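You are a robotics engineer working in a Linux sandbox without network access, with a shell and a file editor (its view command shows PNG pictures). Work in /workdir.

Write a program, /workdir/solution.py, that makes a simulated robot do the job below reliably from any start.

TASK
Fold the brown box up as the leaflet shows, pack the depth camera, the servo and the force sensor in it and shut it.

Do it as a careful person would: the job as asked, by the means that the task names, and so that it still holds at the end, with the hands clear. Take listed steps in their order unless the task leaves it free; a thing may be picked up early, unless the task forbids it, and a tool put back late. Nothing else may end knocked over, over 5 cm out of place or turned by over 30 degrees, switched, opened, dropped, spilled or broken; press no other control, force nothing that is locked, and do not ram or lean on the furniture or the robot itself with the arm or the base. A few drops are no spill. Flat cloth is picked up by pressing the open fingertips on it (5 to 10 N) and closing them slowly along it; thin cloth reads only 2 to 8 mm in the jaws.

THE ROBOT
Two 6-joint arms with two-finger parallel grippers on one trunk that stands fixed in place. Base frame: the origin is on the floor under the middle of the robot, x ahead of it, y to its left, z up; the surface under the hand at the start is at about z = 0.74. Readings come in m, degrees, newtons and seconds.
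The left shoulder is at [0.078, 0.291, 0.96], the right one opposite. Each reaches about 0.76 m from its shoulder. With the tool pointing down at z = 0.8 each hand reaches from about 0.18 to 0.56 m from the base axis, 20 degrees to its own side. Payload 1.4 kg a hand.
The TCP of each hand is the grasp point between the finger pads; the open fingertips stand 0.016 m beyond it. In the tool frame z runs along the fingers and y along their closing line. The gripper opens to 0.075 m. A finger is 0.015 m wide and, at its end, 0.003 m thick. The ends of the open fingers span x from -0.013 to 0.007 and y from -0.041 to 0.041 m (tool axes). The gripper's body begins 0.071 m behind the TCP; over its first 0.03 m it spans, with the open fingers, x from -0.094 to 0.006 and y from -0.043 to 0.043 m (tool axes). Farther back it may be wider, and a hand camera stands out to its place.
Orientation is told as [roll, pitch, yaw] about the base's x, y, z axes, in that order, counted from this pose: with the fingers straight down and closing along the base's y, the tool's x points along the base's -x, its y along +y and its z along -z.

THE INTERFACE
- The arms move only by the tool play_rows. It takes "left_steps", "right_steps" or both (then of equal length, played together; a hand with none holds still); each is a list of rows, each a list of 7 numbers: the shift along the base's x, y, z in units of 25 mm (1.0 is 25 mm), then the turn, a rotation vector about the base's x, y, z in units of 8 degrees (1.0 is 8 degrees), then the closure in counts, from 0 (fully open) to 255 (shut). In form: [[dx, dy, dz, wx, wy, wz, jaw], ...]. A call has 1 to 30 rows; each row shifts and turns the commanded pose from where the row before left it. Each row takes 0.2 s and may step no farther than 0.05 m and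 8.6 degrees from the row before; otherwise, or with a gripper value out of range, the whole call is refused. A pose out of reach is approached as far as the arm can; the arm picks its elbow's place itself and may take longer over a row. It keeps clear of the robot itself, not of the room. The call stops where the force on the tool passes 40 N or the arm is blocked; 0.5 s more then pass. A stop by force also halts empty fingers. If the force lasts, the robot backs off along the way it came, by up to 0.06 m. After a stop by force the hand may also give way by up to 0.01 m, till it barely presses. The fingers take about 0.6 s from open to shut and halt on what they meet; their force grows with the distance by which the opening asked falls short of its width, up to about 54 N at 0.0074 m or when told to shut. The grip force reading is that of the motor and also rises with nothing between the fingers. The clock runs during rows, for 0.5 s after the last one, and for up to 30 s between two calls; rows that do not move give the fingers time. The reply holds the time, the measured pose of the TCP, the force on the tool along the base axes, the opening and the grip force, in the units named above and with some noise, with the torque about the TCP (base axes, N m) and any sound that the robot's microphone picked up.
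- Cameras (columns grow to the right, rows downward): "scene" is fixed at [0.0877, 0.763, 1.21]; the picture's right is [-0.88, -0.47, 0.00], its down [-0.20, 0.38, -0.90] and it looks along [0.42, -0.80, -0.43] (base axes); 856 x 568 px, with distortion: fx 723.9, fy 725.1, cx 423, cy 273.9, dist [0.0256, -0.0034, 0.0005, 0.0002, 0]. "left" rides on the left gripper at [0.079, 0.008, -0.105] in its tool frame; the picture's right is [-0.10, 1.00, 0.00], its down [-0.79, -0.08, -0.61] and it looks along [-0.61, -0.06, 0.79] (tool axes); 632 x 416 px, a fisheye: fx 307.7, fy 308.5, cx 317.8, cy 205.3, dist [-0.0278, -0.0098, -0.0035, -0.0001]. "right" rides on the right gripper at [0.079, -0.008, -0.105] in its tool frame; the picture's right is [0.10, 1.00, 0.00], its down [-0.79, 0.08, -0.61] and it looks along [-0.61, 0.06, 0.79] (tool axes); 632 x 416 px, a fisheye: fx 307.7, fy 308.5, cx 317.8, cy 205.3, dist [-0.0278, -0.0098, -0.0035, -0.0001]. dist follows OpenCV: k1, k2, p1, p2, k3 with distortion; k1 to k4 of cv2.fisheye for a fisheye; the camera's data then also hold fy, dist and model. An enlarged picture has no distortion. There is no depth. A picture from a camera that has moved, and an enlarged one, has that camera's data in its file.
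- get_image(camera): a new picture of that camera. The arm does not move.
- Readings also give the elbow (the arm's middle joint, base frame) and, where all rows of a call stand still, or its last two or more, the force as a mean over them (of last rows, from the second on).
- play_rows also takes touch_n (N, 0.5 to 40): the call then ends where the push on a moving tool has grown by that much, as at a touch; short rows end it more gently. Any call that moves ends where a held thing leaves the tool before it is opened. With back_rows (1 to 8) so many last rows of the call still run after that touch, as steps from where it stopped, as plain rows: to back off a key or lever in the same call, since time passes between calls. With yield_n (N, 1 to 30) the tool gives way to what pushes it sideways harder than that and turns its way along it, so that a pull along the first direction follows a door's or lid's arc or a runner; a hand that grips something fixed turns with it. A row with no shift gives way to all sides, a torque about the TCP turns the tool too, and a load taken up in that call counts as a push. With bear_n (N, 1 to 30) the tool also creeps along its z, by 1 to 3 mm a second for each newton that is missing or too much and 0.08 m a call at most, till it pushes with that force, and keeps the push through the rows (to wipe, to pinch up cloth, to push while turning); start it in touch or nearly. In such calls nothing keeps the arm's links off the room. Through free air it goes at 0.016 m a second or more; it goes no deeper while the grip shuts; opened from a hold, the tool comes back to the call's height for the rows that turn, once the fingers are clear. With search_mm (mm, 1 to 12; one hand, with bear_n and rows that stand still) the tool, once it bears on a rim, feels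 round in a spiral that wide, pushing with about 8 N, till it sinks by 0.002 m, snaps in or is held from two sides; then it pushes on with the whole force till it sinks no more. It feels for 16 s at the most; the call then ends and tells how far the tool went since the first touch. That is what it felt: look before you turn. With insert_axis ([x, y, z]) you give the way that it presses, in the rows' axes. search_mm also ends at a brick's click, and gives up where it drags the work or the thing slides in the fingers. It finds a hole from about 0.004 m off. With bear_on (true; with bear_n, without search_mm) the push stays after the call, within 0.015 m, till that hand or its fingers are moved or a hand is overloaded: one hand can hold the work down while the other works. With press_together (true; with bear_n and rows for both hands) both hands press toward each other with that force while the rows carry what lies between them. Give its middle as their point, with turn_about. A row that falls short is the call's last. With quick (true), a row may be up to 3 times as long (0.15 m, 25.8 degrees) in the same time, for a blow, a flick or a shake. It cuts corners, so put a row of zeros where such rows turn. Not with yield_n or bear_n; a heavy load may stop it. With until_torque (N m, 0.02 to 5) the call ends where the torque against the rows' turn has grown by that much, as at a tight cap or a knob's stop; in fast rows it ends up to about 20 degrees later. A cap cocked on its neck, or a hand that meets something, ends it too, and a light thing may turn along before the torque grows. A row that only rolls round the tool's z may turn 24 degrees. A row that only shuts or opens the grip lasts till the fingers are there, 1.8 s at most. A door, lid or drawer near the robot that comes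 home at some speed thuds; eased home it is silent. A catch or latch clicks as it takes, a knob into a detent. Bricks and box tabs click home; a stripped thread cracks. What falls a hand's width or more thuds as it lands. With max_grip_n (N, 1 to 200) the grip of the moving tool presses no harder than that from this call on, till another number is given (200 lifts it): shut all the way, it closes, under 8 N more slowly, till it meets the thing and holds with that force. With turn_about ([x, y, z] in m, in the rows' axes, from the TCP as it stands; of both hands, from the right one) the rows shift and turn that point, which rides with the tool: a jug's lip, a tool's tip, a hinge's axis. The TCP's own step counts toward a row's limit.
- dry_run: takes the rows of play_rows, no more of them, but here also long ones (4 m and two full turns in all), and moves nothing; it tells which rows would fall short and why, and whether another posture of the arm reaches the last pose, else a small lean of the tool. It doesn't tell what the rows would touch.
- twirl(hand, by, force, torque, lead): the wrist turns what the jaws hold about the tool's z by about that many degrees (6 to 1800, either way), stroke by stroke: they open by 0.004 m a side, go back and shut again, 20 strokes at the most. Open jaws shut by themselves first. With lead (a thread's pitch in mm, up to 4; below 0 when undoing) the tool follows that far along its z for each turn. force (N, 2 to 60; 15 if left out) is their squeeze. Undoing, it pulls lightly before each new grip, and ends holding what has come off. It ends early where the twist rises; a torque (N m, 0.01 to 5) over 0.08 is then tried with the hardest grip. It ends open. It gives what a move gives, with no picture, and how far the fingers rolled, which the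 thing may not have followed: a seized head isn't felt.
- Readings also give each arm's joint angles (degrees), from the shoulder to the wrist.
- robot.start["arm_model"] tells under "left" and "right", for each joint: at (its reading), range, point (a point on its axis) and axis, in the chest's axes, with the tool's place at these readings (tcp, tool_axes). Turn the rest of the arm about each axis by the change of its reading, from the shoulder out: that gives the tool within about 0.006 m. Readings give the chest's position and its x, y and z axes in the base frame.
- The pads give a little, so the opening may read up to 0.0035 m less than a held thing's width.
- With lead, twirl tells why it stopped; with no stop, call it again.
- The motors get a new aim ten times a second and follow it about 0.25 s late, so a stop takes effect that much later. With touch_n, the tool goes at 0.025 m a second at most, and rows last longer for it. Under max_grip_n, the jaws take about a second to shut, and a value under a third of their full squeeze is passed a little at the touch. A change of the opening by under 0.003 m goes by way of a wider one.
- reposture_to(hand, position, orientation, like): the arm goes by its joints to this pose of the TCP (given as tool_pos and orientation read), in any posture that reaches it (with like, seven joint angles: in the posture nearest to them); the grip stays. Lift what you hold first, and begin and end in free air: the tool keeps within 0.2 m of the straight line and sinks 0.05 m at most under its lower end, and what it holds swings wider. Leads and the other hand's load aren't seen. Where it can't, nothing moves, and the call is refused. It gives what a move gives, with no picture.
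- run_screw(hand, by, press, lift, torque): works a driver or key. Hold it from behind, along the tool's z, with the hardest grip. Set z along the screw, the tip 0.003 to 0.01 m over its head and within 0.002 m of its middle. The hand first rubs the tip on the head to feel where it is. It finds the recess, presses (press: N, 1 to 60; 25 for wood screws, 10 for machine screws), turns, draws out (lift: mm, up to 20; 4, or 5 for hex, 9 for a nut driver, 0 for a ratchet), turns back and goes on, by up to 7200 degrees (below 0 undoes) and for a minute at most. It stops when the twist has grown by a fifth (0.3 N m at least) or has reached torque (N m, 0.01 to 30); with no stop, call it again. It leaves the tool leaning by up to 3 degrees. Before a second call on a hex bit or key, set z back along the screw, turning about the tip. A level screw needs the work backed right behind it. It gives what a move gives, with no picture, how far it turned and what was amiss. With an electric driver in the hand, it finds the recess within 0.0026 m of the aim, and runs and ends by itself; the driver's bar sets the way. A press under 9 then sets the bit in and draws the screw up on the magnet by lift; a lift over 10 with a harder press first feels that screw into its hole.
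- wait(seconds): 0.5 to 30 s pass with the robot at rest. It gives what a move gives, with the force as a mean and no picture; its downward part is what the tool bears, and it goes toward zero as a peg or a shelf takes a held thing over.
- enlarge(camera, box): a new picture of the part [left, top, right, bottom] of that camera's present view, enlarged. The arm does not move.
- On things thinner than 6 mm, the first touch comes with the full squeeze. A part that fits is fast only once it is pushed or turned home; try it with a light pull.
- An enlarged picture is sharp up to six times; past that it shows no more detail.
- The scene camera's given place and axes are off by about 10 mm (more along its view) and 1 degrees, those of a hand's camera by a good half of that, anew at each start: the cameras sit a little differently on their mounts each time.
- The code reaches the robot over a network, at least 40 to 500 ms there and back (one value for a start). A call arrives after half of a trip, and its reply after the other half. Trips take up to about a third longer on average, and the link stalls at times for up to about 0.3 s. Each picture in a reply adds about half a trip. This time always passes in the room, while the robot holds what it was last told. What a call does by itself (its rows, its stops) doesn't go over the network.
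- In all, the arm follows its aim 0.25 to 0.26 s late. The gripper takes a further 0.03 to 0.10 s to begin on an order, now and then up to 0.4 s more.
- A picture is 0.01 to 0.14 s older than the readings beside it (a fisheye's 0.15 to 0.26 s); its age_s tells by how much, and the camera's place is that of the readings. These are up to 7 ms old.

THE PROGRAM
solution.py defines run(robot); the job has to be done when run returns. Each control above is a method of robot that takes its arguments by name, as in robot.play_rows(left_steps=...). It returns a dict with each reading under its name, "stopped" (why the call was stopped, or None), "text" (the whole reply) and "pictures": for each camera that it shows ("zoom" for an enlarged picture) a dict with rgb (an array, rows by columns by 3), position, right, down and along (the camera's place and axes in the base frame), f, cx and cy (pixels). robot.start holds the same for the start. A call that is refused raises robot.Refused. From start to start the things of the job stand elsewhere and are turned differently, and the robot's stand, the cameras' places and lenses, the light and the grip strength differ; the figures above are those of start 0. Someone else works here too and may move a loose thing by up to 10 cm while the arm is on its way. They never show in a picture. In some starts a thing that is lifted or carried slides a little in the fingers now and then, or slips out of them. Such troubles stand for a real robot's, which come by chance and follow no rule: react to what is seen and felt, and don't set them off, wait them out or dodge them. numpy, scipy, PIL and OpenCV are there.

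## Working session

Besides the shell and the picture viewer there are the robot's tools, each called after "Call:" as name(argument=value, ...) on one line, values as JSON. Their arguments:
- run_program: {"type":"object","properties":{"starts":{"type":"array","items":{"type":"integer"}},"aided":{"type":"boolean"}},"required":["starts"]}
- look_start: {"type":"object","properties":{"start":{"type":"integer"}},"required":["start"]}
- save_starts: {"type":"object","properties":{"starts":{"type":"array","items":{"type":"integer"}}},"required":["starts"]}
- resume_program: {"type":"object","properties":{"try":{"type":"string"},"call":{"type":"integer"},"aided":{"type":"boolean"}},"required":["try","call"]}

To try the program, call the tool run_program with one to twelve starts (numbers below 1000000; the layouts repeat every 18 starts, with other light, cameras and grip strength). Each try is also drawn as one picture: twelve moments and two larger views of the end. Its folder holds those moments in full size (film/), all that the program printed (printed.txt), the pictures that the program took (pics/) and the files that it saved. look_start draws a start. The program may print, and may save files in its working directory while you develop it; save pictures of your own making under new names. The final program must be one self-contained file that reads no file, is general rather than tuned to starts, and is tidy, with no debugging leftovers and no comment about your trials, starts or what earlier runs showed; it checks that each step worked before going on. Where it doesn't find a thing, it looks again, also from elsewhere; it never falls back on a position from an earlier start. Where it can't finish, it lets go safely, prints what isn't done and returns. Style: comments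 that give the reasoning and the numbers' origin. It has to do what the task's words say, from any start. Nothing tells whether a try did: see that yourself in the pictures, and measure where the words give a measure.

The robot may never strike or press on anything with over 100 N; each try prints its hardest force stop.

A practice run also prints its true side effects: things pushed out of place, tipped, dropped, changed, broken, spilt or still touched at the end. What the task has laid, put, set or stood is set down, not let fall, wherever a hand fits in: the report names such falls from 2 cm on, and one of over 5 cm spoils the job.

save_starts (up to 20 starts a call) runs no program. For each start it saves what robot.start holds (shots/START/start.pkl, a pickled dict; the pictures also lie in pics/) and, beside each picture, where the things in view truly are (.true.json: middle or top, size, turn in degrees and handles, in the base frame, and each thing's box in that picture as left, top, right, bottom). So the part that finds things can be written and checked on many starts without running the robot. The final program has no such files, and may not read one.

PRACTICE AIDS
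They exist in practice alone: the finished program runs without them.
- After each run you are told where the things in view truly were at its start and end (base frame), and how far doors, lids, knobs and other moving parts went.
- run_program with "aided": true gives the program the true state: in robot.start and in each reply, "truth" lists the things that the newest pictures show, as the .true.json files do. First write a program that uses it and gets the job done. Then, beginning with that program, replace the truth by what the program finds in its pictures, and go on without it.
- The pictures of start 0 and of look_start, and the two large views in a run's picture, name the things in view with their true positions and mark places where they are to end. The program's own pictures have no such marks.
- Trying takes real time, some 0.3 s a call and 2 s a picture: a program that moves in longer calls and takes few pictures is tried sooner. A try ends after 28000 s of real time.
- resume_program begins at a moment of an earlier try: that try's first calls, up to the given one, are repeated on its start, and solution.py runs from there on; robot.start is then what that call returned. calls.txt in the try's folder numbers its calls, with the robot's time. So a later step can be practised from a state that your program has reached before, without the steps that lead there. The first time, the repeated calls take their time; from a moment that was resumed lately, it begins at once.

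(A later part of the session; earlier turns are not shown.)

```bash
cd /workdir; cat src/d_arm.py src/e_plan.py
```

```text
# ---------------------------------------------------------------- moving
class Trouble(Exception):
    """A step could not be done."""


class Aim:
    """A true pose of the TCP, the opening in mm, and the force that the hand is to exert at a point."""

    def __init__(self, p, R, gap, force=(0, 0, 0), at=None, torque=(0, 0, 0)):
        self.p, self.R, self.gap = np.asarray(p, float), R, gap
        self.force, self.torque = np.asarray(force, float), np.asarray(torque, float)
        self.at = self.p + R[:, 2] * TIP if at is None else at

    def moved(self, by):
        return Aim(self.p + by, self.R, self.gap, self.force, self.at + by, self.torque)


def tip_aim(point, R, gap, finger=None, force=(0, 0, 0), torque=(0, 0, 0)):
    """Puts at point the middle between the fingertips, or the pad's end that lies toward finger."""
    side = 0 if finger is None else np.sign(R[:, 1] @ finger)
    return Aim(point - R @ [0, side * gap / 2 * MM, TIP], R, gap, force, point, torque)


class Arm:
    STIFFNESS = np.array([300, 380, 380, 15, 11, 11])     # of the joints, N m per radian

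    def __init__(self, name, eye, tracker):
        self.name, self.eye, self.tracker, self.chain = name, eye, tracker, tracker.chains[eye]
        self.side = 1 - 2 * eye
        self.lead = np.zeros(6)        # by which the command must lead the joints in free air

    def read(self, reply):
        name = self.name
        self.read_p = np.array(reply[name + '_tool_pos'])
        self.read_R = Rotation.from_euler('xyz', reply[name + '_orientation'], degrees=True).as_matrix() @ DOWN
        joints = np.radians(reply[name + '_joint angles'])[Chain.JOINTS]
        q = self.chain.solve(self.read_p, self.read_R, joints)
        self.q = joints if q is None else q
        self.force = np.array(reply.get(name + '_mean force', reply[name + '_contact_force']))
        self.torque = np.array(reply[name + '_ft_torque'])
        self.gap, self.grip = reply[name + '_finger_gap'] / MM, reply[name + '_finger_force']

    def resync(self):
        """After a stop the robot goes on from where the hand is."""
        self.told_p, self.told_R, self.told_q = self.read_p, self.read_R, self.q

    def pose(self, q=None):
        return self.chain.true(self.q if q is None else q, self.tracker.errors(self.eye))[:2]

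    def tip(self, finger=None):
        p, R = self.pose()
        side = 0 if finger is None else np.sign(R[:, 1] @ finger)
        return p + R @ [0, side * self.gap / 2 * MM, TIP]

    def joints(self, aim, near=None):
        return self.chain.solve(aim.p, aim.R, self.q if near is None else near, self.tracker.errors(self.eye))

    def strain(self, q, aim):
        """How far the command must lead the soft joints for the hand to exert the aim's force."""
        axes, points = self.chain.forward(q)[2:]
        return (axes * (cross(aim.at - points, aim.force) + aim.torque)).sum(1) / self.STIFFNESS

    def rows(self, way, step, swing):
        """Rows through a way of (joint angles, opening)."""
        rows = []
        for q, gap in way:
            p, R = self.chain.forward(q)[:2]
            shift, spin = p - self.told_p, np.degrees(rotvec(R @ self.told_R.T))
            count = int(max(norm(shift) / (step * MM), norm(spin) / swing)) + 1
            for k in range(1, count + 1):
                now = self.told_gap + (gap - self.told_gap) * k / count
                rows.append([*shift / count / 0.025, *spin / count / 8, np.clip(255 * (1 - now / OPEN), 0, 255)])
            self.told_p, self.told_R, self.told_q, self.told_gap = p, R, q, gap
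        return np.array(rows).tolist()


class Rig:
    """Both arms and their cameras."""

    def __init__(self, robot, start):
        self.robot = robot
        names = ('left', 'right')
        self.tracker = Tracker([Chain(start['arm_model'][n], start['chest position']) for n in names], [])
        self.arms = [Arm(name, eye, self.tracker) for eye, name in enumerate(names)]
        self.take(start)
        for arm in self.arms:
            arm.resync()
            arm.told_gap = OPEN
            picture = start['pictures'][arm.name]
            axes = Rotation.from_matrix(np.transpose([picture[k] for k in ('right', 'down', 'along')]))
            self.tracker.mounts.append((arm.read_R.T @ (picture['position'] - arm.read_p),
                                        arm.read_R.T @ axes.as_matrix()))

    def take(self, reply):
        for arm in self.arms:
            arm.read(reply)
        return reply

    def wait(self, seconds=0.5):
        self.take(self.robot.wait(seconds=seconds))

    def play(self, ways, step=40, swing=8, **options):
        """Plays ways of joint angles for one or both arms. False if it was cut short."""
        rows = {arm: arm.rows(way, step, swing) for arm, way in ways.items()}
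        count = max(map(len, rows.values()))
        for own in rows.values():
            own += [[0] * 6 + own[-1][6:]] * (count - len(own))
        for first in range(0, count, 30):
            steps = {arm.name + '_steps': own[first:first + 30] for arm, own in rows.items()}
            reply = self.take(self.robot.play_rows(**steps, **options))
            if reply['stopped'] or 'out of reach' in reply['text']:
                for arm in ways:
                    arm.resync()
                return False
        return True

    def way(self, arm, aims):
        way, q = [], arm.q
        for aim in aims:
            q = arm.joints(aim, q)
            if arm.chain.margin(q) < 0:
                raise Trouble(f'the {arm.name} arm cannot reach its place')
            way.append((q + arm.strain(q, aim) + arm.lead, aim.gap))
        return way

    def move(self, arm, *aims, **options):
        return self.play({arm: self.way(arm, aims)}, **options)

    def settle(self, arm, aim, within=0.7):
        """In free air: makes up for the joints' friction."""
        q = arm.joints(aim)
        for _ in range(3):
            self.wait()
            if norm(arm.pose()[0] - aim.p) < within * MM:
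                break
            self.play({arm: [(arm.told_q + np.clip(q - arm.q, -0.05, 0.05), aim.gap)]})
        arm.lead = arm.told_q - q

    def picture(self, arm):
        reply = self.robot.get_image(camera=arm.name)
        return View(arm.eye, reply['pictures'][arm.name], arm.q, arm.gap)


# ---------------------------------------------------------------- choosing postures
def hand_distance(p, R, gap, points):
    """About how far (mm) points are from a hand. Its shape is taken from pictures of it."""
    x, y, z = ((points - p) @ R).T / MM
    back = TIP / MM - z                                  # counted from the fingertips
    beside = np.abs(y) - gap / 2                         # counted from the pads
    thick = np.interp(back, [0, 35, 52, 66], [3.5, 12, 22, 33])
    finger = np.max([-back, back - 88, x - 6, (-6 - back - x) * 0.7, -88 - x, -beside, (beside - thick) * 0.9], 0)
    rail = np.max([80 - back, back - 108, x - 6, -94 - x, np.abs(y) - 46], 0)
    motor = np.max([100 - back, back - 230, np.hypot(x + 46, y) - 32], 0)
    camera = np.max([np.abs(back - 148) - 17, x - 104, -40 - x, np.abs(y) - 20], 0)
    return np.min([finger, rail, motor, camera], 0)


def hand_corners(p, R, gap):
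    """The corners of a hand that can come lowest, other than the fingertips."""
    corners = [(x, s * y, 16 - back) for s in (1, -1) for x, y, back in (
        (6, gap / 2 + 33, 66), (-85, gap / 2 + 33, 66), (-50, gap / 2 + 15, 45), (104, 20, 148), (90, 20, 131))]
    return p + np.array(corners) * MM @ R.T


def facing(closing, camera=1, roll=0.0, pitch=0.0):
    """Tool axes: fingers down and closing along the level way closing, the camera to its left
    (1) or right (-1). pitch leans the hand toward its camera, roll then leans it toward closing."""
    x = camera * cross(Z, closing)
    R = np.transpose([x, cross(-Z, x), -Z])
    return turn(cross(Z, closing), roll) @ turn(cross(Z, x), pitch) @ R


def home_joints(arm, aim):
    """A first guess of the joint angles for an aim."""
    reach = aim.p - 0.17 * aim.R[:, 2] - 0.044 * aim.R[:, 0] - arm.chain.point[0]
    heading = np.arctan2(reach[1], reach[0])
    x = rot(-Z * heading) @ aim.R[:, 0]
    return np.array([-heading, 0.7, 1.1, 1.0, 1.57, np.arctan2(-x[1], -x[0] - 0.5 * x[2])])


def ease(arm, aims):
    """The least margin to the joints' limits along aims, in degrees."""
    q, least = home_joints(arm, aims[0]), 90.0
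    for aim in aims:
        q = arm.joints(aim, q)
        least = min(least, arm.chain.margin(q), 90 if q is None else arm.chain.margin(q + arm.strain(q, aim)))
        if least < 0:
            break
    return least


def box_points(shape, skip=()):
    use = ~np.isin(EDGE_PANEL, [PANELS[name].index for name in skip])
    return np.einsum('nij,nj->ni', shape.R[EDGE_PANEL[use]], EDGE_AT[use]) + shape.t[EDGE_PANEL[use]]


def room(aims, points):
    """The least distance (mm) along aims from the hand to points, or from its bulk to the table."""
    least = min((hand_corners(a.p, a.R, a.gap)[:, 2].min() - TABLE) / MM - CARD for a in aims)
    return min([least] + [hand_distance(a.p, a.R, a.gap, points).min() for a in aims if len(points)])


class Crease:
    """Axes at a panel's crease, fixed to its parent: out from the crease, along it, and up."""

    def __init__(self, shape, name):
        panel = PANELS[name]
        R, t = shape.R[panel.parent.index], shape.t[panel.parent.index]
        self.at, self.out, self.up = R @ panel.at + t, R @ panel.out, R[:, 2]
        self.axis = R @ panel.axis
        self.angle, self.length = shape.angle[panel.index], panel.length

    def point(self, out, up, along=0.0):
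        return self.at + (out * self.out + up * self.up + along * self.axis) * MM


def sind(degrees):
    return np.sin(np.radians(degrees))


def cosd(degrees):
    return np.cos(np.radians(degrees))


def loose_joints(arm, aim, near=None):
    """Joint angles for a pose in passing: where it is out of reach, the hand leans toward the arm's foot."""
    tip = aim.p + aim.R[:, 2] * TIP
    about = unit(cross(Z, arm.chain.point[0] - tip))
    for lean in range(0, 70, 5):
        R = turn(about, lean) @ aim.R
        eased = Aim(tip - R[:, 2] * TIP, R, aim.gap)
        q = arm.joints(eased, home_joints(arm, eased) if near is None else near)
        if q is not None and q[2] > 0.15 and q[3] < arm.chain.range[3, 1] - 0.04:
            return np.clip(q, *(arm.chain.range + [0.03, -0.03]).T)
    raise Trouble(f'the {arm.name} arm cannot reach its place')
```

```bash
cd /workdir; cat dev.py prim.py prim2.py e11.py
```

```text
# ======== development helpers (not part of the final program)
import pickle,zlib,base64
LOG=open('log.txt','w'); REC=[]; TRUTH={}
NAMES={'front wall':'front','wall top':'top','inner wall':'inner','back wall':'back','lid':'lid','lid flap':'flap'}
for _s,_n in ((1,'right'),(-1,'left')):
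    for _a,_b in (('side','side'),('front ear','front ear'),('back ear','back ear'),('lid wing','wing')): NAMES[_n+' '+_a]=(_b,_s)
def _r(x):
    if isinstance(x,np.ndarray): return np.round(x,1).tolist()
    if isinstance(x,float): return round(float(x),1)
    if isinstance(x,(tuple,list)): return [_r(y) for y in x]
    return x
def log(*a):
    print(*[_r(x) for x in a],file=LOG,flush=True)
def ang():
    b=TRUTH.get('brown box',{'centre':0,'yaw':0,'tilt':0})
    return '| '+' '.join('%s=%.0f'%(''.join(w[0] for w in k.split()),t['now']) for k,t in sorted(TRUTH.items()) if 'now' in t and abs(t['now'])>1.5)+' %s %s t%s'%(b['centre'],b['yaw'],b['tilt'])
_take=Rig.take
def take(self,reply):
    for t in reply.get('truth',[]): TRUTH[t['name'].replace('brown box ','')]=t
    if 'clock' not in reply: return reply
    self.clock=reply['clock']
    extra=[l[:150] for l in reply['text'].split('\n') if l and not l.startswith(('left_','right_','clock','chest','stops so far','stopped in','left joints allow','right joints allow','picture'))]
    if extra and 'pictures' not in reply or reply['stopped'] or (extra and not reply.get('pictures')): log('TEXT',reply['stopped'],extra)
    return _take(self,reply)
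Rig.take=take
def picture(self,arm):
    reply=self.take(self.robot.get_image(camera=arm.name)); P=reply['pictures'][arm.name]
    REC.append(dict(eye=arm.eye,pic=P,q=arm.q,gap=arm.gap,truth=dict(TRUTH),qs=[a.q for a in self.arms],gaps=[a.gap for a in self.arms],x=self.tracker.x.copy(),cov=self.tracker.cov.copy()))
    pickle.dump(REC[-1],open('view%03d.pkl'%len(REC),'wb'))
    return View(arm.eye,P,arm.q,arm.gap)
Rig.picture=picture
def true_state(T=TRUTH):
    b=T['brown box']; x=np.zeros(5+len(PANELS)); x[:2]=b['centre'][:2]; x[5]=np.radians(b['yaw'])
    for k,n in NAMES.items():
        if k in T: x[5+PANELS[n].index]=np.radians(T[k]['now'])
    return x
def devrig(robot):
    D=pickle.loads(zlib.decompress(base64.b64decode(BLOB)))
    g=Rig(robot,D['start']); g.tracker.x,g.tracker.cov=D['x'],D['cov']; g.free=[np.float32(f) for f in D['free']]
    g.take(robot.start); g.take(robot.get_image(camera='scene')); g.wait()
    for a in g.arms: a.resync(); a.told_gap=a.gap if a.grip<3 else 0
    return g
def ori(S,az,lu=0,lv=0):
    return rot(Z*S.state[5])@rot(np.radians([-lv,lu,0]))@turn(Z,az+180)@DOWN
def zoom(g,p,w=110):
    P=pickle.loads(zlib.decompress(base64.b64decode(BLOB)))['start']['pictures']['scene']; c=Lens(P).pixels((p-P['position'])@np.transpose([P[k] for k in ('right','down','along')]))
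    g.robot.enlarge(camera='scene',box=[int(c[0]-w),int(c[1]-w*.75),int(c[0]+w),int(c[1]+w*.55)]); g.take(g.robot.get_image(camera='scene'))
def jmove(g,arm,aim):
    q0,q1=arm.q,arm.joints(aim,np.radians([0,30,80,60,90,0])); assert arm.chain.margin(q1)>0,np.degrees(q1); n=int(np.abs(q1-q0).max()/0.1)+1
    return g.play({arm:[(q0+(q1-q0)*k/n,aim.gap) for k in range(1,n+1)]})
def park(g,arm): jmove(g,arm,Aim([.25,.42*arm.side,.98],DOWN,75))
def now(): return Shape(true_state())
def route(arm,aim,high=0.87):
    p,o=arm.pose(); ups=[Aim(p+Z*max(0,high-p[2]),o,arm.told_gap),aim.moved(Z*max(0,high-aim.p[2]))]
    q0=loose_joints(arm,ups[0],arm.q); q1=loose_joints(arm,ups[1]); lim=arm.chain.range+[.03,-.03]
    n=int(np.abs(q1-q0).max()/0.1)+1
    way=[(np.clip(q0+(q1-q0)*k/n,*lim.T),aim.gap if k else arm.told_gap) for k in range(n+1)]
    for f in (.66,.33,0):
        q1=loose_joints(arm,aim.moved((ups[1].p-aim.p)*f),q1); way.append((np.clip(q1,*lim.T),aim.gap))
    return way
def goto(g,arm,aim,high=0.87): return g.play({arm:route(arm,aim,high)})
def can(g,arm,aims):
    way=route(arm,aims[0]); way=way[::-max(1,len(way)//12+1)][::-1]
    for a in aims[1:]: way.append((arm.joints(a,way[-1][0]),a.gap))
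    keep=arm.told_p,arm.told_R,arm.told_q,arm.told_gap
    rows=arm.rows(way,1e4,1e3); arm.told_p,arm.told_R,arm.told_q,arm.told_gap=keep
    r=g.robot.dry_run(**{arm.name+'_steps':rows[:30]}); ok='meet' not in r['text']
    if not ok or not hasattr(g,'dry'): log('DRY',r['text'][:200] if hasattr(g,'dry') else r); g.dry=1
    return ok
def away(g,arm):
    if norm(arm.pose()[0]-[.25,.42*arm.side,.98])>.03: goto(g,arm,Aim([.25,.42*arm.side,.98],DOWN,75))
HAND_BALLS=np.array([(0,8,10),(-15,35,39),(-44,90,56),(-44,150,60),(88,148,22)])*MM
def arm_balls(arm,q):
    p,R,_,pts=arm.chain.forward(q)
    c=[p+R@[x,0,TIP-h] for x,h,r in HAND_BALLS]+[pts[4],pts[3]]+[pts[3]+(pts[2]-pts[3])*f for f in (.3,.6,1)]
    return np.array(c),np.r_[HAND_BALLS[:,2],.058,.072,.05,.06,.06]
def path_balls(arm,aims):
    q=home_joints(arm,aims[0]); out=[]
    for a in aims: q=arm.joints(a,q); out.append(arm_balls(arm,q))
    return np.vstack([o[0] for o in out]),np.hstack([o[1] for o in out])
def apart(a,b): return (norm(a[0][:,None]-b[0])-a[1][:,None]-b[1]).min()/MM
def leaning(arm,point,yaw,lean):
    to=arm.chain.point[0]-point; to=unit(to*[1,1,0])
    return turn(cross(Z,to),lean)@turn(Z,yaw)@facing(cross(to,Z))
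def hold_down(g,arm,spots,busy,near,press=20):
    S=now(); pts=box_points(S); pts=pts[pts[:,2]>TABLE+.008]; best=None
    for name,uv in spots:
        p=S.point(name,[*uv,CARD])
        for yaw in (0,45,-45,90,-90):
            for lean in (0,15,25):
                a=tip_aim(p,leaning(arm,p,yaw,lean),0,force=-press*Z); e=ease(arm,[a])
                if e<0: continue
                ap=apart(path_balls(arm,[a]),busy)
                sc=min(e,12)-lean*.1+min(ap-15,0)+2*min(room([a],pts)-10,0)-norm(p-near)*40
                if best is None or sc>best[0]: best=(sc,e,ap,name,uv,yaw,lean,a)
    log('HOLD',arm.name,best[:-1]); a=best[-1]; free=Aim(a.p,a.R,0)
    goto(g,arm,free.moved(Z*.015)); g.move(arm,free.moved(-Z*2*MM),step=8); bear(g,arm,a.R,press)
def bear(g,arm,R,press,finger=None,side=0,torque=(0,0,0)):
    arm.boost=0
    for k in range(3):
        a=tip_aim(arm.tip(finger),R,arm.gap,finger,side-(press+arm.boost)*Z,torque); a.gap=arm.told_gap; z=arm.tip(finger)[2]; g.move(arm,a)
        if z-arm.tip(finger)[2]<.002: arm.boost+=np.clip(.7*(press-arm.force[2]),-6,6)
        if arm.force[2]>.8*press: break
    log(' bear',k,arm.force,arm.boost)
def let_go(g,arm):
    a=Aim(*arm.pose(),arm.told_gap); g.move(arm,a,a.moved(Z*.03),step=15)
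def ear_plan(arm,name,g=None,to=147):
    S=now(); C=Crease(S,name); opts=[]; up=C.axis*np.sign(C.axis[2]); r=C.length-13; inward=unit(C.up*[1,1,0]); way=cross(C.out,inward)
    home=unit(cross(Z,arm.chain.point[0]-C.at))
    for ahead in range(-40,41,10):
      for lean in (0,6,12,20,-6):
            def at(phi,clear=0,f=0):
                n=-C.out*sind(phi)+C.up*cosd(phi); e=C.out*cosd(phi)+C.up*sind(phi)
                R=turn(home,lean)@turn(cross(Z,inward),np.interp(phi,[60,120],[0,8]))@turn(way,ahead)@facing(cross(-C.out,Z))
                clear+=1.5+4*max(0,sind(phi-90-ahead))+13*max(0,sind(ahead-phi))
                return tip_aim(C.at+(e*r-up*12-n*clear-6*R[:,0])*MM,R,36,-inward,force=n*f)
            phis=np.linspace(C.angle,to,10); A=[at(C.angle,10).moved(Z*.045),at(C.angle,10)]+[at(p,0,.8) for p in phis[1:]]
            B=[at(to-30),at(to-55,3),at(to-55,3).moved(Z*.045)]
            e=ease(arm,A[::3]+B[-1:])
            if e>2: b=body(arm,A[::3]); opts.append((min(e,12)*.5-abs(lean)*.3-abs(ahead-10)*.05+min(b,0)*.3,e,b,ahead,lean,A,B))
    best=next(o for o in sorted(opts,key=lambda o:-o[0])[:6] if not g or can(g,arm,o[-2]+o[-1]))
    if g: log('EAR',name,arm.name,best[:-2])
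    return best[-2:]
def ears(g,kind,arm,spots):
    other=g.arms[1-arm.eye]; away(g,arm)
    P=[ear_plan(arm,(kind,s)) for s in (1,-1)]; B=[path_balls(arm,p[0]) for p in P]
    hold_down(g,other,spots,(np.vstack([b[0] for b in B]),np.hstack([b[1] for b in B])),now().t[0])
    for s in (1,-1):
        A,B=ear_plan(arm,(kind,s),g); goto(g,arm,A[0]); g.move(arm,A[1],step=15); g.settle(arm,A[1],2); g.move(arm,*A[2:5],step=6); log(ang(),(arm.tip()-A[4].at)/MM); g.move(arm,*A[5:],step=12)
        g.wait(5); log(ang(),(arm.tip()-A[-1].at)/MM); g.move(arm,*B,step=15); g.wait(); g.picture(arm); log(ang(),g.clock)
    if kind=='front ear':
        for s in (-1,1):
            if A_(('side',s))<79: nudge(g,arm,s)
    let_go(g,other)
def bite(g,name,to=145,press=24,spots=(0,),L=None,arms=None):
    S=now(); C=Crease(S,name); th=C.angle+(S.angle[PANELS['inner'].index] if name=='top' else 0); L=L or C.length
    d=min(71-L*cosd(th),L+2); flat=th<12; r0=-2.3*flat
    pts=box_points(S,[name,'inner']+([('front ear',name[1]),('back ear',name[1])] if name[0]=='side' else [])); pts=pts[pts[:,2]>TABLE+.008]
    best=None
    for roll in (32,) if th<28 else (30,):
     for arm in arms or g.arms:
      for cam in (1,-1):
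        for pitch in (0,10,20,30,-10,-20):
          for al in spots:
            gain=-abs(pitch)*.2-abs(al)*.03+3*(arm.pose()[0][2]<.9)+roll*.4
            if best and gain+10<best[0]: continue
            A=[tip_aim(C.point(-d,z,al),facing(C.out,cam,-r,pitch),gp,-C.out,-f*Z) for z,r,gp,f in ((50,r0,75,0),(1.5,r0,75,press),(1.5,roll,60,press))]
            e=ease(arm,A); sc=min(e,10)+min(room(A,pts)-8,0)*2+gain-50*(e<3)+(min(body(arm,A),0) if e>0 else 0)
            if best is None or sc>best[0]: best=(sc,e,arm,cam,pitch,al,roll)
    sc,e,arm,cam,pitch,al,roll=best; log('BITE',name,th,d,sc,e,arm.name,cam,pitch,al,roll,g.clock)
    away(g,g.arms[1-arm.eye])
    O=lambda r:facing(C.out,cam,-r,pitch); lift=1.5+6*sind(abs(pitch))
    def st(t):
        B=np.array([C.out,C.axis,Z]); N=now(); log(' ',t,(B@(arm.tip(-C.out)-Crease(N,name).at)/MM).round(),'r',np.degrees(np.arcsin(arm.pose()[1][2,1]*np.sign(arm.pose()[1][:,1]@C.out))).round(),'f',(B@arm.force).round()[::2],'g',arm.gap,arm.grip,'A',N.angle[PANELS['inner' if name=='top' else name].line[:-1]].round())
    a=tip_aim(C.point(-d,lift+5,al),O(r0),75,-C.out); h=L*sind(th)
    goto(g,arm,a.moved(Z*h*MM)); g.settle(arm,a.moved(Z*h*MM),1.2)
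    g.move(arm,a.moved(-Z*7*MM),step=15)
    def hold(r,t,f=press,gap=None):
        a=tip_aim(arm.tip(-C.out),O(r),arm.gap if gap is None else gap,-C.out,-(f+arm.boost)*Z-C.out*1.5,torque=C.axis*t); a.gap=arm.told_gap if gap is None else gap; return a
    bear(g,arm,O(r0),press,-C.out,-C.out*1.5,C.axis*-.15*flat); st('press')
    def span(r):
        t=80+(to-80)*r/roll; return (1.5+1.5*cosd(t)+d*sind(t))/sind(t-r)
    g.play({arm:[(arm.told_q,span(roll/3))]},max_grip_n=14 if th<12 else 8); st('shut')
    for k in (1,2,3):
        if th>25: arm.told_gap=span(roll*k/3)
        g.move(arm,hold(roll*k/3,.1),swing=1.3 if th<25 else 4,max_grip_n=(14,12,11)[k-1] if th<12 else 8); st(k); arm.boost+=np.clip(.6*(press-arm.force[2]),-4,4)
    if arm.gap<d*cosd(roll)+L*.5:
        g.move(arm,hold(roll,-.1,gap=span(roll)),step=3,max_grip_n=18); st('over'); g.wait(2)
    g.wait(3.5); st('held')
    at=arm.tip(-C.out); at[2]=a.at[2]-.006
    B=[hold(roll,0,15,max(arm.gap+4,55))]+[tip_aim(at,O(r),75,-C.out,-f*Z) for r,f in ((roll/2,8),(0,0))]
    g.move(arm,*B,B[-1].moved(Z*.06),swing=8,step=12); g.wait(); g.picture(arm); log(ang())
def front_plan(arm):
    S=now(); C=Crease(S,'front'); best=None
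    for cam in (1,-1):
        for pitch in (0,10,-10,20,-20):
            def outer(out,up,lean=35,f=0,gap=75): return tip_aim(C.point(out,up),facing(C.out,cam,lean,pitch),gap,C.out,-C.out*f)
            def inner(out,up,lean,gap,f=0): return tip_aim(C.point(out,up),facing(C.out,cam,lean,pitch),gap,-C.out,-C.out*f)
            A=[outer(115,30),outer(108,5),outer(85,5)]+[outer(*wallpt(f,t,30,o),35,F) for f,t,o,F in ((8,22,6,1),(18,26,3,1),(32,32,1.5,1),(48,37,1.5,1.3),(64,41,1.5,1.6),(80,44,1.5,2))]
            B=[outer(*wallpt(60,30,30,1.5)),outer(*wallpt(40,20,30,3)),outer(85,75)]
            D=[inner(72,100,27,45),inner(60,58,27,45)]+[inner(*wallpt(f,t,30,3),l,gp,F) for f,t,l,gp,F in ((65,30,27,45,1),(82,45,27,45,1.5),(86,68,27,45,1),(88,90,27,41,.5),(90,112,22,38,.5),(90,135,17,32,1))]+[outer(1.5,15,10,2,16),outer(1.5,15,6,2,10)]
            e=ease(arm,A[::3]+D[::3]); sc=min(e,15)-abs(pitch)*.3
            if best is None or sc>best[0]: best=(sc,e,cam,pitch,A,B,D)
    log('FRONT',best[:4]); return best[4:]
def front(g,arm):
    A,B,D=front_plan(arm); C=Crease(now(),'front'); F=np.array([C.out,Z])
    hold_down(g,g.arms[1-arm.eye],[('base',(u,v)) for u in (0,40,-40) for v in (20,32)],path_balls(arm,A+D),now().t[0],25)
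    def st(a,f): log(' ',(F@(a.at-C.at)/MM).round(),(F@(arm.tip(f*C.out)-C.at)/MM).round(),arm.gap,arm.grip,ang())
    goto(g,arm,A[0]); g.settle(arm,A[0],2)
    for k in (0,3,6): g.move(arm,*A[k:k+3],step=6); st(A[k+2],1)
    g.wait(4); zoom(g,C.at); g.move(arm,*B,step=12); g.wait(); g.picture(arm); st(B[-1],1)
    g.move(arm,*D[:2],step=10,max_grip_n=200); g.move(arm,*D[2:4],step=4); st(D[3],-1)
    for a in D[4:]:
        g.move(arm,a,step=1.5); st(a,-1)
        if A_(('side',1))<72: raise Trouble('splay')
    g.play({arm:[(arm.told_q,4)]},max_grip_n=30); st(a,-1); zoom(g,C.at)
    a=Aim(*arm.pose(),35); g.move(arm,a); g.move(arm,a.moved(Z*.07),step=15); g.wait(); g.picture(arm); log(ang())
    let_go(g,g.arms[1-arm.eye])
LIDSPOTS=[('back',(0,92)),('lid',(0,140)),('lid',(0,180)),('lid',(0,220))]
def A_(n): return now().angle[PANELS[n].index]
def body(arm,aims):
    w=np.array([a.p+a.R@[-.044,0,-.169] for a in aims]); c=np.array([a.p+a.R@[.088,0,-.132] for a in aims])
    return min((w[:,0]-np.interp(w[:,2],[.96,1],[.25,.19])).min(),(c[:,0]-.16).min())/MM
def nudge(g,arm,s):
    S=now(); C=Crease(S,('side',s)); al=-35*np.sign(C.axis@S.R[0][:,1]); opts=[]
    for cam in (1,-1):
        for pitch in (0,10,20,-10):
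            for roll in (0,-10):
                R=facing(C.out,cam,roll,pitch); A=[tip_aim(C.point(o,z,al),R,50,C.out) for o,z in ((28,60),(28,30),(-2,30),(20,32),(20,65))]; e=ease(arm,A)
                if e>2: opts.append((min(e,12)-abs(pitch)*.2+roll*.2+min(body(arm,A),0),A))
    A=next(o for o in sorted(opts,key=lambda o:-o[0])[:6] if can(g,arm,o[1]))[1]
    goto(g,arm,A[0]); g.move(arm,*A[1:3],step=10); log(ang()); g.move(arm,*A[3:],step=12); log(ang())
def drag(g,x,y,yaw,press=12):
    S=now(); goal=S.state.copy(); goal[:2]=x,y; goal[5]+=np.angle(np.exp(1j*(np.radians(yaw)-goal[5]))); ways={}
    ends=sorted([(0,-95,CARD),(0,170,CARD)],key=lambda f:-S.point('base',f)[1]); path={}
    for arm,f in zip(g.arms,ends):
        P=[Shape(S.state+(goal-S.state)*k/6).point('base',f) for k in range(7)]; R0=leaning(arm,P[3],0,15)
        path[arm]=[tip_aim(p,turn(Z,np.degrees(goal[5]-S.state[5])*(k-3)/6)@R0,0) for k,p in enumerate(P)]; log('DRAG',ease(arm,path[arm]),body(arm,path[arm]))
    g.play({a:route(a,A[0].moved(Z*.015)) for a,A in path.items()})
    g.play({a:g.way(a,[A[0].moved(-Z*.002)]) for a,A in path.items()},step=8)
    for a,A in path.items(): bear(g,a,A[0].R,press)
    off={a:(a.tip()-A[0].at)*Z for a,A in path.items()}
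    W={a:g.way(a,[tip_aim(q.at+off[a],q.R,0,force=-press*Z+unit(A[-1].at-A[0].at)*press*.35) for q in A]) for a,A in path.items()}
    for a in W: W[a]=[(W[a][k//4][0]+(W[a][min(6,k//4+1)][0]-W[a][k//4][0])*(k%4)/4,0) for k in range(25)]
    g.play(W); log([a.force for a in g.arms],ang())
    g.play({a:g.way(a,[Aim(*a.pose(),0),Aim(*a.pose(),0).moved(Z*.04)]) for a in g.arms},step=15); log(ang())
def wallpt(f,total,s,off=1.5):
    e=lambda a:np.array([cosd(a),sind(a)])
    return 45*e(f)+6.7*e(f+total*.65)+s*e(f+total)+off*e(f+total-90)
def roll_over(g,arm):
    S=now(); C=Crease(S,'front'); F=np.array([C.out,Z]); t0=A_('top')+A_('inner'); cam=1
    def outer(out,up,lean,f,gap): return tip_aim(C.point(out,up),facing(C.out,cam,lean),gap,C.out,-Z*f)
    def inner(out,up,lean,gap,f=0): return tip_aim(C.point(out,up),facing(C.out,cam,lean),gap,-C.out,-C.out*f)
    p=wallpt(C.angle,t0,30,14)
    P=lambda rows:[inner(*wallpt(f,t,30,3),l,gp,F) for f,t,l,gp,F in rows]
    D=[inner(p[0],p[1]+35,27,45),inner(*p,27,45)]; D1=P(((65,30,27,45,1),(78,50,27,45,1),(80,75,27,45,0),(80,100,27,45,0)))
    D2=P(((76,65,30,45,0),(72,45,35,42,0))); D3=P(((86,55,38,42,0),(88,72,36,41,1),(88,92,28,39,1),(88,114,20,37,1),(89,136,14,32,1)))+[outer(1.5,20,7,0,20)]
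    def st(a,f): log(' ',(F@(a.at-C.at)/MM).round(),(F@(arm.tip(f*C.out)-C.at)/MM).round(),arm.gap,arm.grip,F@arm.force,ang())
    g.move(arm,D[0]); g.settle(arm,D[0],2); g.move(arm,D[1],step=10,max_grip_n=200)
    g.move(arm,*D1,step=3); st(D1[-1],-1); g.wait(3); st(D1[-1],-1); g.move(arm,*D2,step=6); st(D2[-1],-1)
    for a in D3: g.move(arm,a,step=2) or g.move(arm,a,step=2); st(a,-1)
    g.play({arm:[(arm.told_q,0)]},max_grip_n=12); st(a,1)
    g.play({arm:[(arm.told_q,0)]},max_grip_n=45); st(a,1)
    for lean in (4,-3,4,-3):
        if A_('top')>80: break
        a=tip_aim(arm.tip(C.out),facing(C.out,cam,lean),arm.gap,C.out,-Z*26); a.gap=0; g.move(arm,a,step=2,swing=3); st(a,1)
    zoom(g,C.at)
    a=Aim(*arm.pose(),35); g.move(arm,a); g.move(arm,a.moved(Z*.07),step=15); g.wait(); g.picture(arm); log(ang())
    let_go(g,g.arms[1-arm.eye])
def run(robot):
    g=devrig(robot); L,R=g.arms
    try: roll_over(g,L)
    except Exception as e: log('EXC',repr(e))
    away(g,R); away(g,L); zoom(g,now().t[0],130); log(ang())
```

Call:
resume_program(try="029_start6", call=223, aided=true)

```text
start 6: the program ran to its end; ended at 554 s after 35 calls; force stops 0; side effects: none; picture: runs/031_start6/film.png
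truly, at the start (base frame, m): brown box middle [0.382, -0.057, 0.741], turned -156.0 degrees; depth camera middle [0.273, -0.378, 0.75], turned -25.0 degrees; brown box inside top [0.382, -0.059, 0.743], turned -156.0 degrees; servo middle [0.338, 0.31, 0.75], turned -15.0 degrees; force sensor middle [0.208, 0.145, 0.749], turned -21.0 degrees; brown box right back ear middle [0.316, -0.188, 0.741], turned to 0.0 degrees (shut 90.0, open 0.0); brown box right lid wing middle [0.362, -0.265, 0.741], turned to 0.0 degrees (shut 90.0, open 0.0); brown box back wall middle [0.42, -0.141, 0.741], turned to -0.0 degrees (shut 90.0, open 0.0); brown box right side middle [0.278, -0.105, 0.741], turned to 0.0 degrees (shut 90.0, open 0.0); brown box lid middle [0.455, -0.22, 0.741], turned to -0.0 degrees (shut 90.0, open 0.0); brown box inner wall middle [0.323, 0.073, 0.741], turned to 0.0 degrees (shut 90.0, open 0.0); brown box lid flap middle [0.489, -0.295, 0.741], turned to 0.0 degrees (shut 90.0, open 0.0); brown box wall top middle [0.333, 0.05, 0.741], turned to -0.0 degrees (shut 90.0, open 0.0); brown box front wall middle [0.344, 0.026, 0.741], turned to -0.0 degrees (shut 90.0, open 0.0); brown box right front ear middle [0.239, -0.019, 0.741], turned to -0.0 degrees (shut 90.0, open 0.0); brown box left back ear middle [0.523, -0.094, 0.741], turned to 0.0 degrees (shut 90.0, open 0.0)
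truly, at the end (base frame, m): brown box middle [0.407, 0.018, 0.741], turned -174.0 degrees; depth camera middle [0.273, -0.378, 0.75], turned -25.0 degrees; brown box inside top [0.407, 0.016, 0.743], turned -174.0 degrees; servo middle [0.338, 0.31, 0.75], turned -15.0 degrees; force sensor middle [0.208, 0.145, 0.749], turned -21.0 degrees; brown box lid flap middle [0.432, -0.241, 0.742], turned to 0.3 degrees (shut 90.0, open 0.0); brown box right lid wing middle [0.321, -0.173, 0.742], turned to 0.2 degrees (shut 90.0, open 0.0); brown box wall top middle [0.398, 0.114, 0.781], turned to 30.7 degrees (shut 90.0, open 0.0); brown box lid middle [0.424, -0.16, 0.742], turned to -0.0 degrees (shut 90.0, open 0.0); brown box inner wall middle [0.4, 0.094, 0.795], turned to 68.7 degrees (shut 90.0, open 0.0); brown box right front ear middle [0.335, 0.078, 0.767], turned to 86.3 degrees (shut 90.0, open 0.0); brown box front wall middle [0.399, 0.1, 0.76], turned to 53.1 degrees (shut 90.0, open 0.0); brown box right back ear middle [0.345, -0.059, 0.767], turned to 79.4 degrees (shut 90.0, open 0.0); brown box left front ear middle [0.465, 0.092, 0.766], turned to 84.4 degrees (shut 90.0, open 0.0)
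truly, parts that move: brown box right back ear turns from 90 (shut) to 0 (open) degrees: 0 at the start, 0 to 79.5 on the way, 79.4 at the end; brown box right lid wing turns from 90 (shut) to 0 (open) degrees: 0 at the start, 0 to 0.2 on the way, 0.2 at the end; brown box back wall turns from 90 (shut) to 0 (open) degrees: -0 at the start, -0.4 to 0.1 on the way, 0 at the end; brown box right side turns from 90 (shut) to 0 (open) degrees: 0 at the start, 0 to 87.9 on the way, 82.7 at the end; brown box lid turns from 90 (shut) to 0 (open) degrees: -0 at the start, -0.1 to -0 on the way, -0 at the end; brown box inner wall turns from 90 (shut) to 0 (open) degrees: 0 at the start, 0 to 121.5 on the way, 68.7 at the end; brown box lid flap turns from 90 (shut) to 0 (open) degrees: 0 at the start, 0 to 0.3 on the way, 0.3 at the end; brown box wall top turns from 90 (shut) to 0 (open) degrees: -0 at the start, -0 to 60.5 on the way, 30.7 at the end
```

View /workdir/v/leaf.jpg

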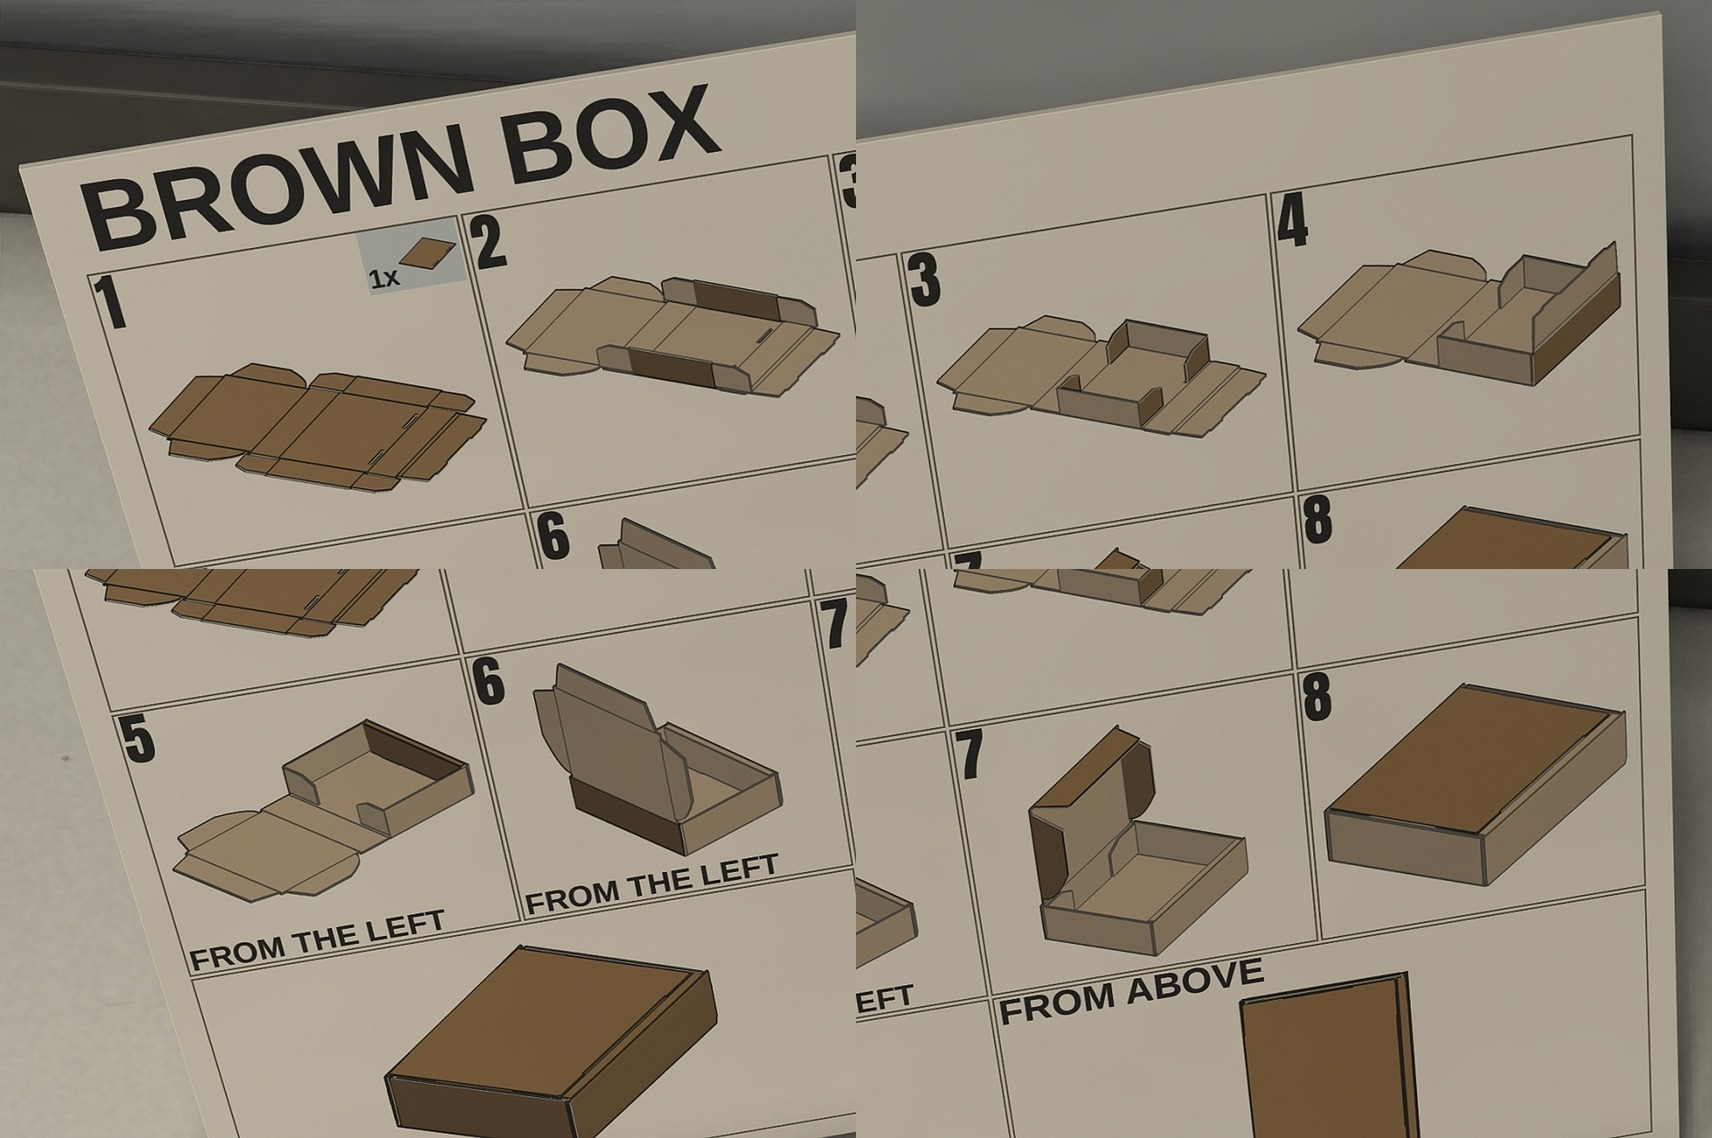

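```bash
cd /workdir; ./lg 031 40 230; ls runs/031_start6/pics
```

```text
031_start6/log.txt
  [-28.0, 51.0] [-29.0, 57.0] 45.5 0.6 [3.2, 6.6] | fw=91 iw=19 lbe=76 lfe=98 ls=83 rbe=80 rfe=97 rs=82 wt=49 [0.405, 0.017, 0.741] -174.0 t0
  [-28.0, 51.0] [-29.0, 57.0] 45.4 0.6 [3.2, 6.1] | fw=91 iw=19 lbe=76 lfe=98 ls=83 rbe=80 rfe=98 rs=82 wt=49 [0.405, 0.017, 0.741] -174.0 t0
  [2.0, 77.0] [5.0, 73.0] 42.2 0.0 [-0.7, -3.3] | fw=73 iw=9 lbe=76 lfe=86 ls=83 rbe=80 rfe=86 rs=82 wt=29 [0.405, 0.017, 0.741] -174.0 t0
  [-22.0, 72.0] [-18.0, 71.0] 42.2 0.0 [1.1, 2.8] | fw=88 iw=9 lbe=76 lfe=90 ls=83 rbe=80 rfe=90 rs=82 wt=32 [0.405, 0.017, 0.741] -174.0 t0
  [-30.0, 63.0] [-28.0, 64.0] 40.5 0.1 [4.7, 3.0] | fw=91 iw=13 lbe=76 lfe=96 ls=82 rbe=80 rfe=96 rs=82 wt=42 [0.405, 0.017, 0.741] -174.0 t0
  [-34.0, 52.0] [-36.0, 56.0] 39.2 0.0 [5.6, 4.4] | fw=92 iw=16 lbe=76 lfe=105 ls=82 rbe=80 rfe=104 rs=82 wt=55 [0.405, 0.017, 0.741] -174.0 t0
  [-34.0, 39.0] [-37.0, 48.0] 38.2 4.9 [7.5, 13.0] | fw=92 iw=31 lbe=76 lfe=105 ls=83 rbe=80 rfe=105 rs=83 wt=55 [0.405, 0.016, 0.741] -174.0 t0
  [-29.0, 26.0] [-34.0, 41.0] 34.0 7.1 [8.6, 20.2] | fw=92 iw=60 lbe=76 lfe=102 ls=83 rbe=80 rfe=102 rs=83 wt=41 [0.405, 0.016, 0.741] -174.0 t0
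TEXT stopped in row 4 (left hand): the held thing left the tool; the commanded pose is now the measured one []
  [2.0, 20.0] [-19.0, 26.0] 21.5 7.1 [2.1, 5.9] | fw=88 iw=99 lbe=76 lfe=89 ls=86 rbe=80 rfe=89 rs=86 wt=51 [0.405, 0.016, 0.741] -174.0 t0
  [2.0, 20.0] [-0.0, 21.0] 15.8 8.7 [1.0, 5.5] | fw=89 iw=110 lbe=76 lfe=90 ls=87 rbe=80 rfe=90 rs=87 wt=52 [0.405, 0.016, 0.741] -174.0 t0
  [2.0, 20.0] [-0.0, 21.0] 9.9 39.2 [0.3, 5.5] | fw=90 iw=122 lbe=76 lfe=90 ls=88 rbe=80 rfe=90 rs=88 wt=54 [0.405, 0.016, 0.742] -174.0 t0
  [-0.0, 21.0] [2.0, 18.0] 8.6 44.5 [-1.5, 25.3] | fw=91 iw=120 lbe=76 lfe=90 ls=88 rbe=79 rfe=90 rs=88 wt=59 [0.405, 0.016, 0.742] -174.0 t0
  [2.0, 18.0] [1.0, 17.0] 8.1 42.7 [4.9, 29.2] | fw=91 iw=119 lbe=76 lfe=90 ls=88 rbe=79 rfe=90 rs=88 wt=60 [0.405, 0.016, 0.741] -174.0 t0
  [1.0, 17.0] [5.0, 16.0] 8.9 44.4 [-5.0, 29.9] | fw=90 iw=120 lbe=76 lfe=90 ls=88 rbe=79 rfe=90 rs=88 wt=60 [0.405, 0.016, 0.742] -174.0 t0
  [5.0, 16.0] [2.0, 15.0] 8.2 42.1 [2.9, 29.4] | fw=91 iw=119 lbe=76 lfe=90 ls=88 rbe=79 rfe=90 rs=88 wt=60 [0.405, 0.016, 0.741] -174.0 t0
| fw=53 iw=69 lbe=76 lfe=84 ls=85 rbe=79 rfe=86 rs=83 wt=31 [0.407, 0.018, 0.741] -174.0 t0
| fw=53 iw=69 lbe=76 lfe=84 ls=85 rbe=79 rfe=86 rs=83 wt=31 [0.407, 0.018, 0.741] -174.0 t0
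274_left.json
274_left.png
275_scene.json
275_scene.png
300_zoom.json
300_zoom.png
301_scene.json
301_scene.png
305_left.json
305_left.png
309_zoom.json
309_zoom.png
310_scene.json
310_scene.png
```

```bash
cd /workdir; tail -38 runs/031_start6/calls.txt | cut -c1-150
```

```text
221 481.7 s play_rows
222 483.0 s wait
223 483.3 s get_image
224 483.7 s get_image
225 485.1 s wait
226 486.4 s play_rows
227 487.6 s wait
228 488.6 s play_rows
229 489.9 s wait
230 491.5 s play_rows
231 498.3 s play_rows
232 500.6 s play_rows
233 504.4 s wait
234 507.2 s play_rows
235 510.6 s play_rows
236 513.2 s play_rows
237 515.0 s play_rows
238 517.5 s play_rows
239 519.3 s play_rows
240 521.0 s play_rows
241 522.9 s play_rows
242 524.1 s play_rows
243 525.6 s play_rows
244 529.4 s play_rows
245 531.3 s play_rows
246 533.5 s play_rows
247 535.3 s play_rows
248 535.6 s enlarge
249 536.0 s get_image
250 537.6 s play_rows
251 539.9 s play_rows
252 541.2 s wait
253 541.5 s get_image
254 543.2 s play_rows
255 549.0 s play_rows
256 553.4 s play_rows
257 553.6 s enlarge
258 554.0 s get_image
```

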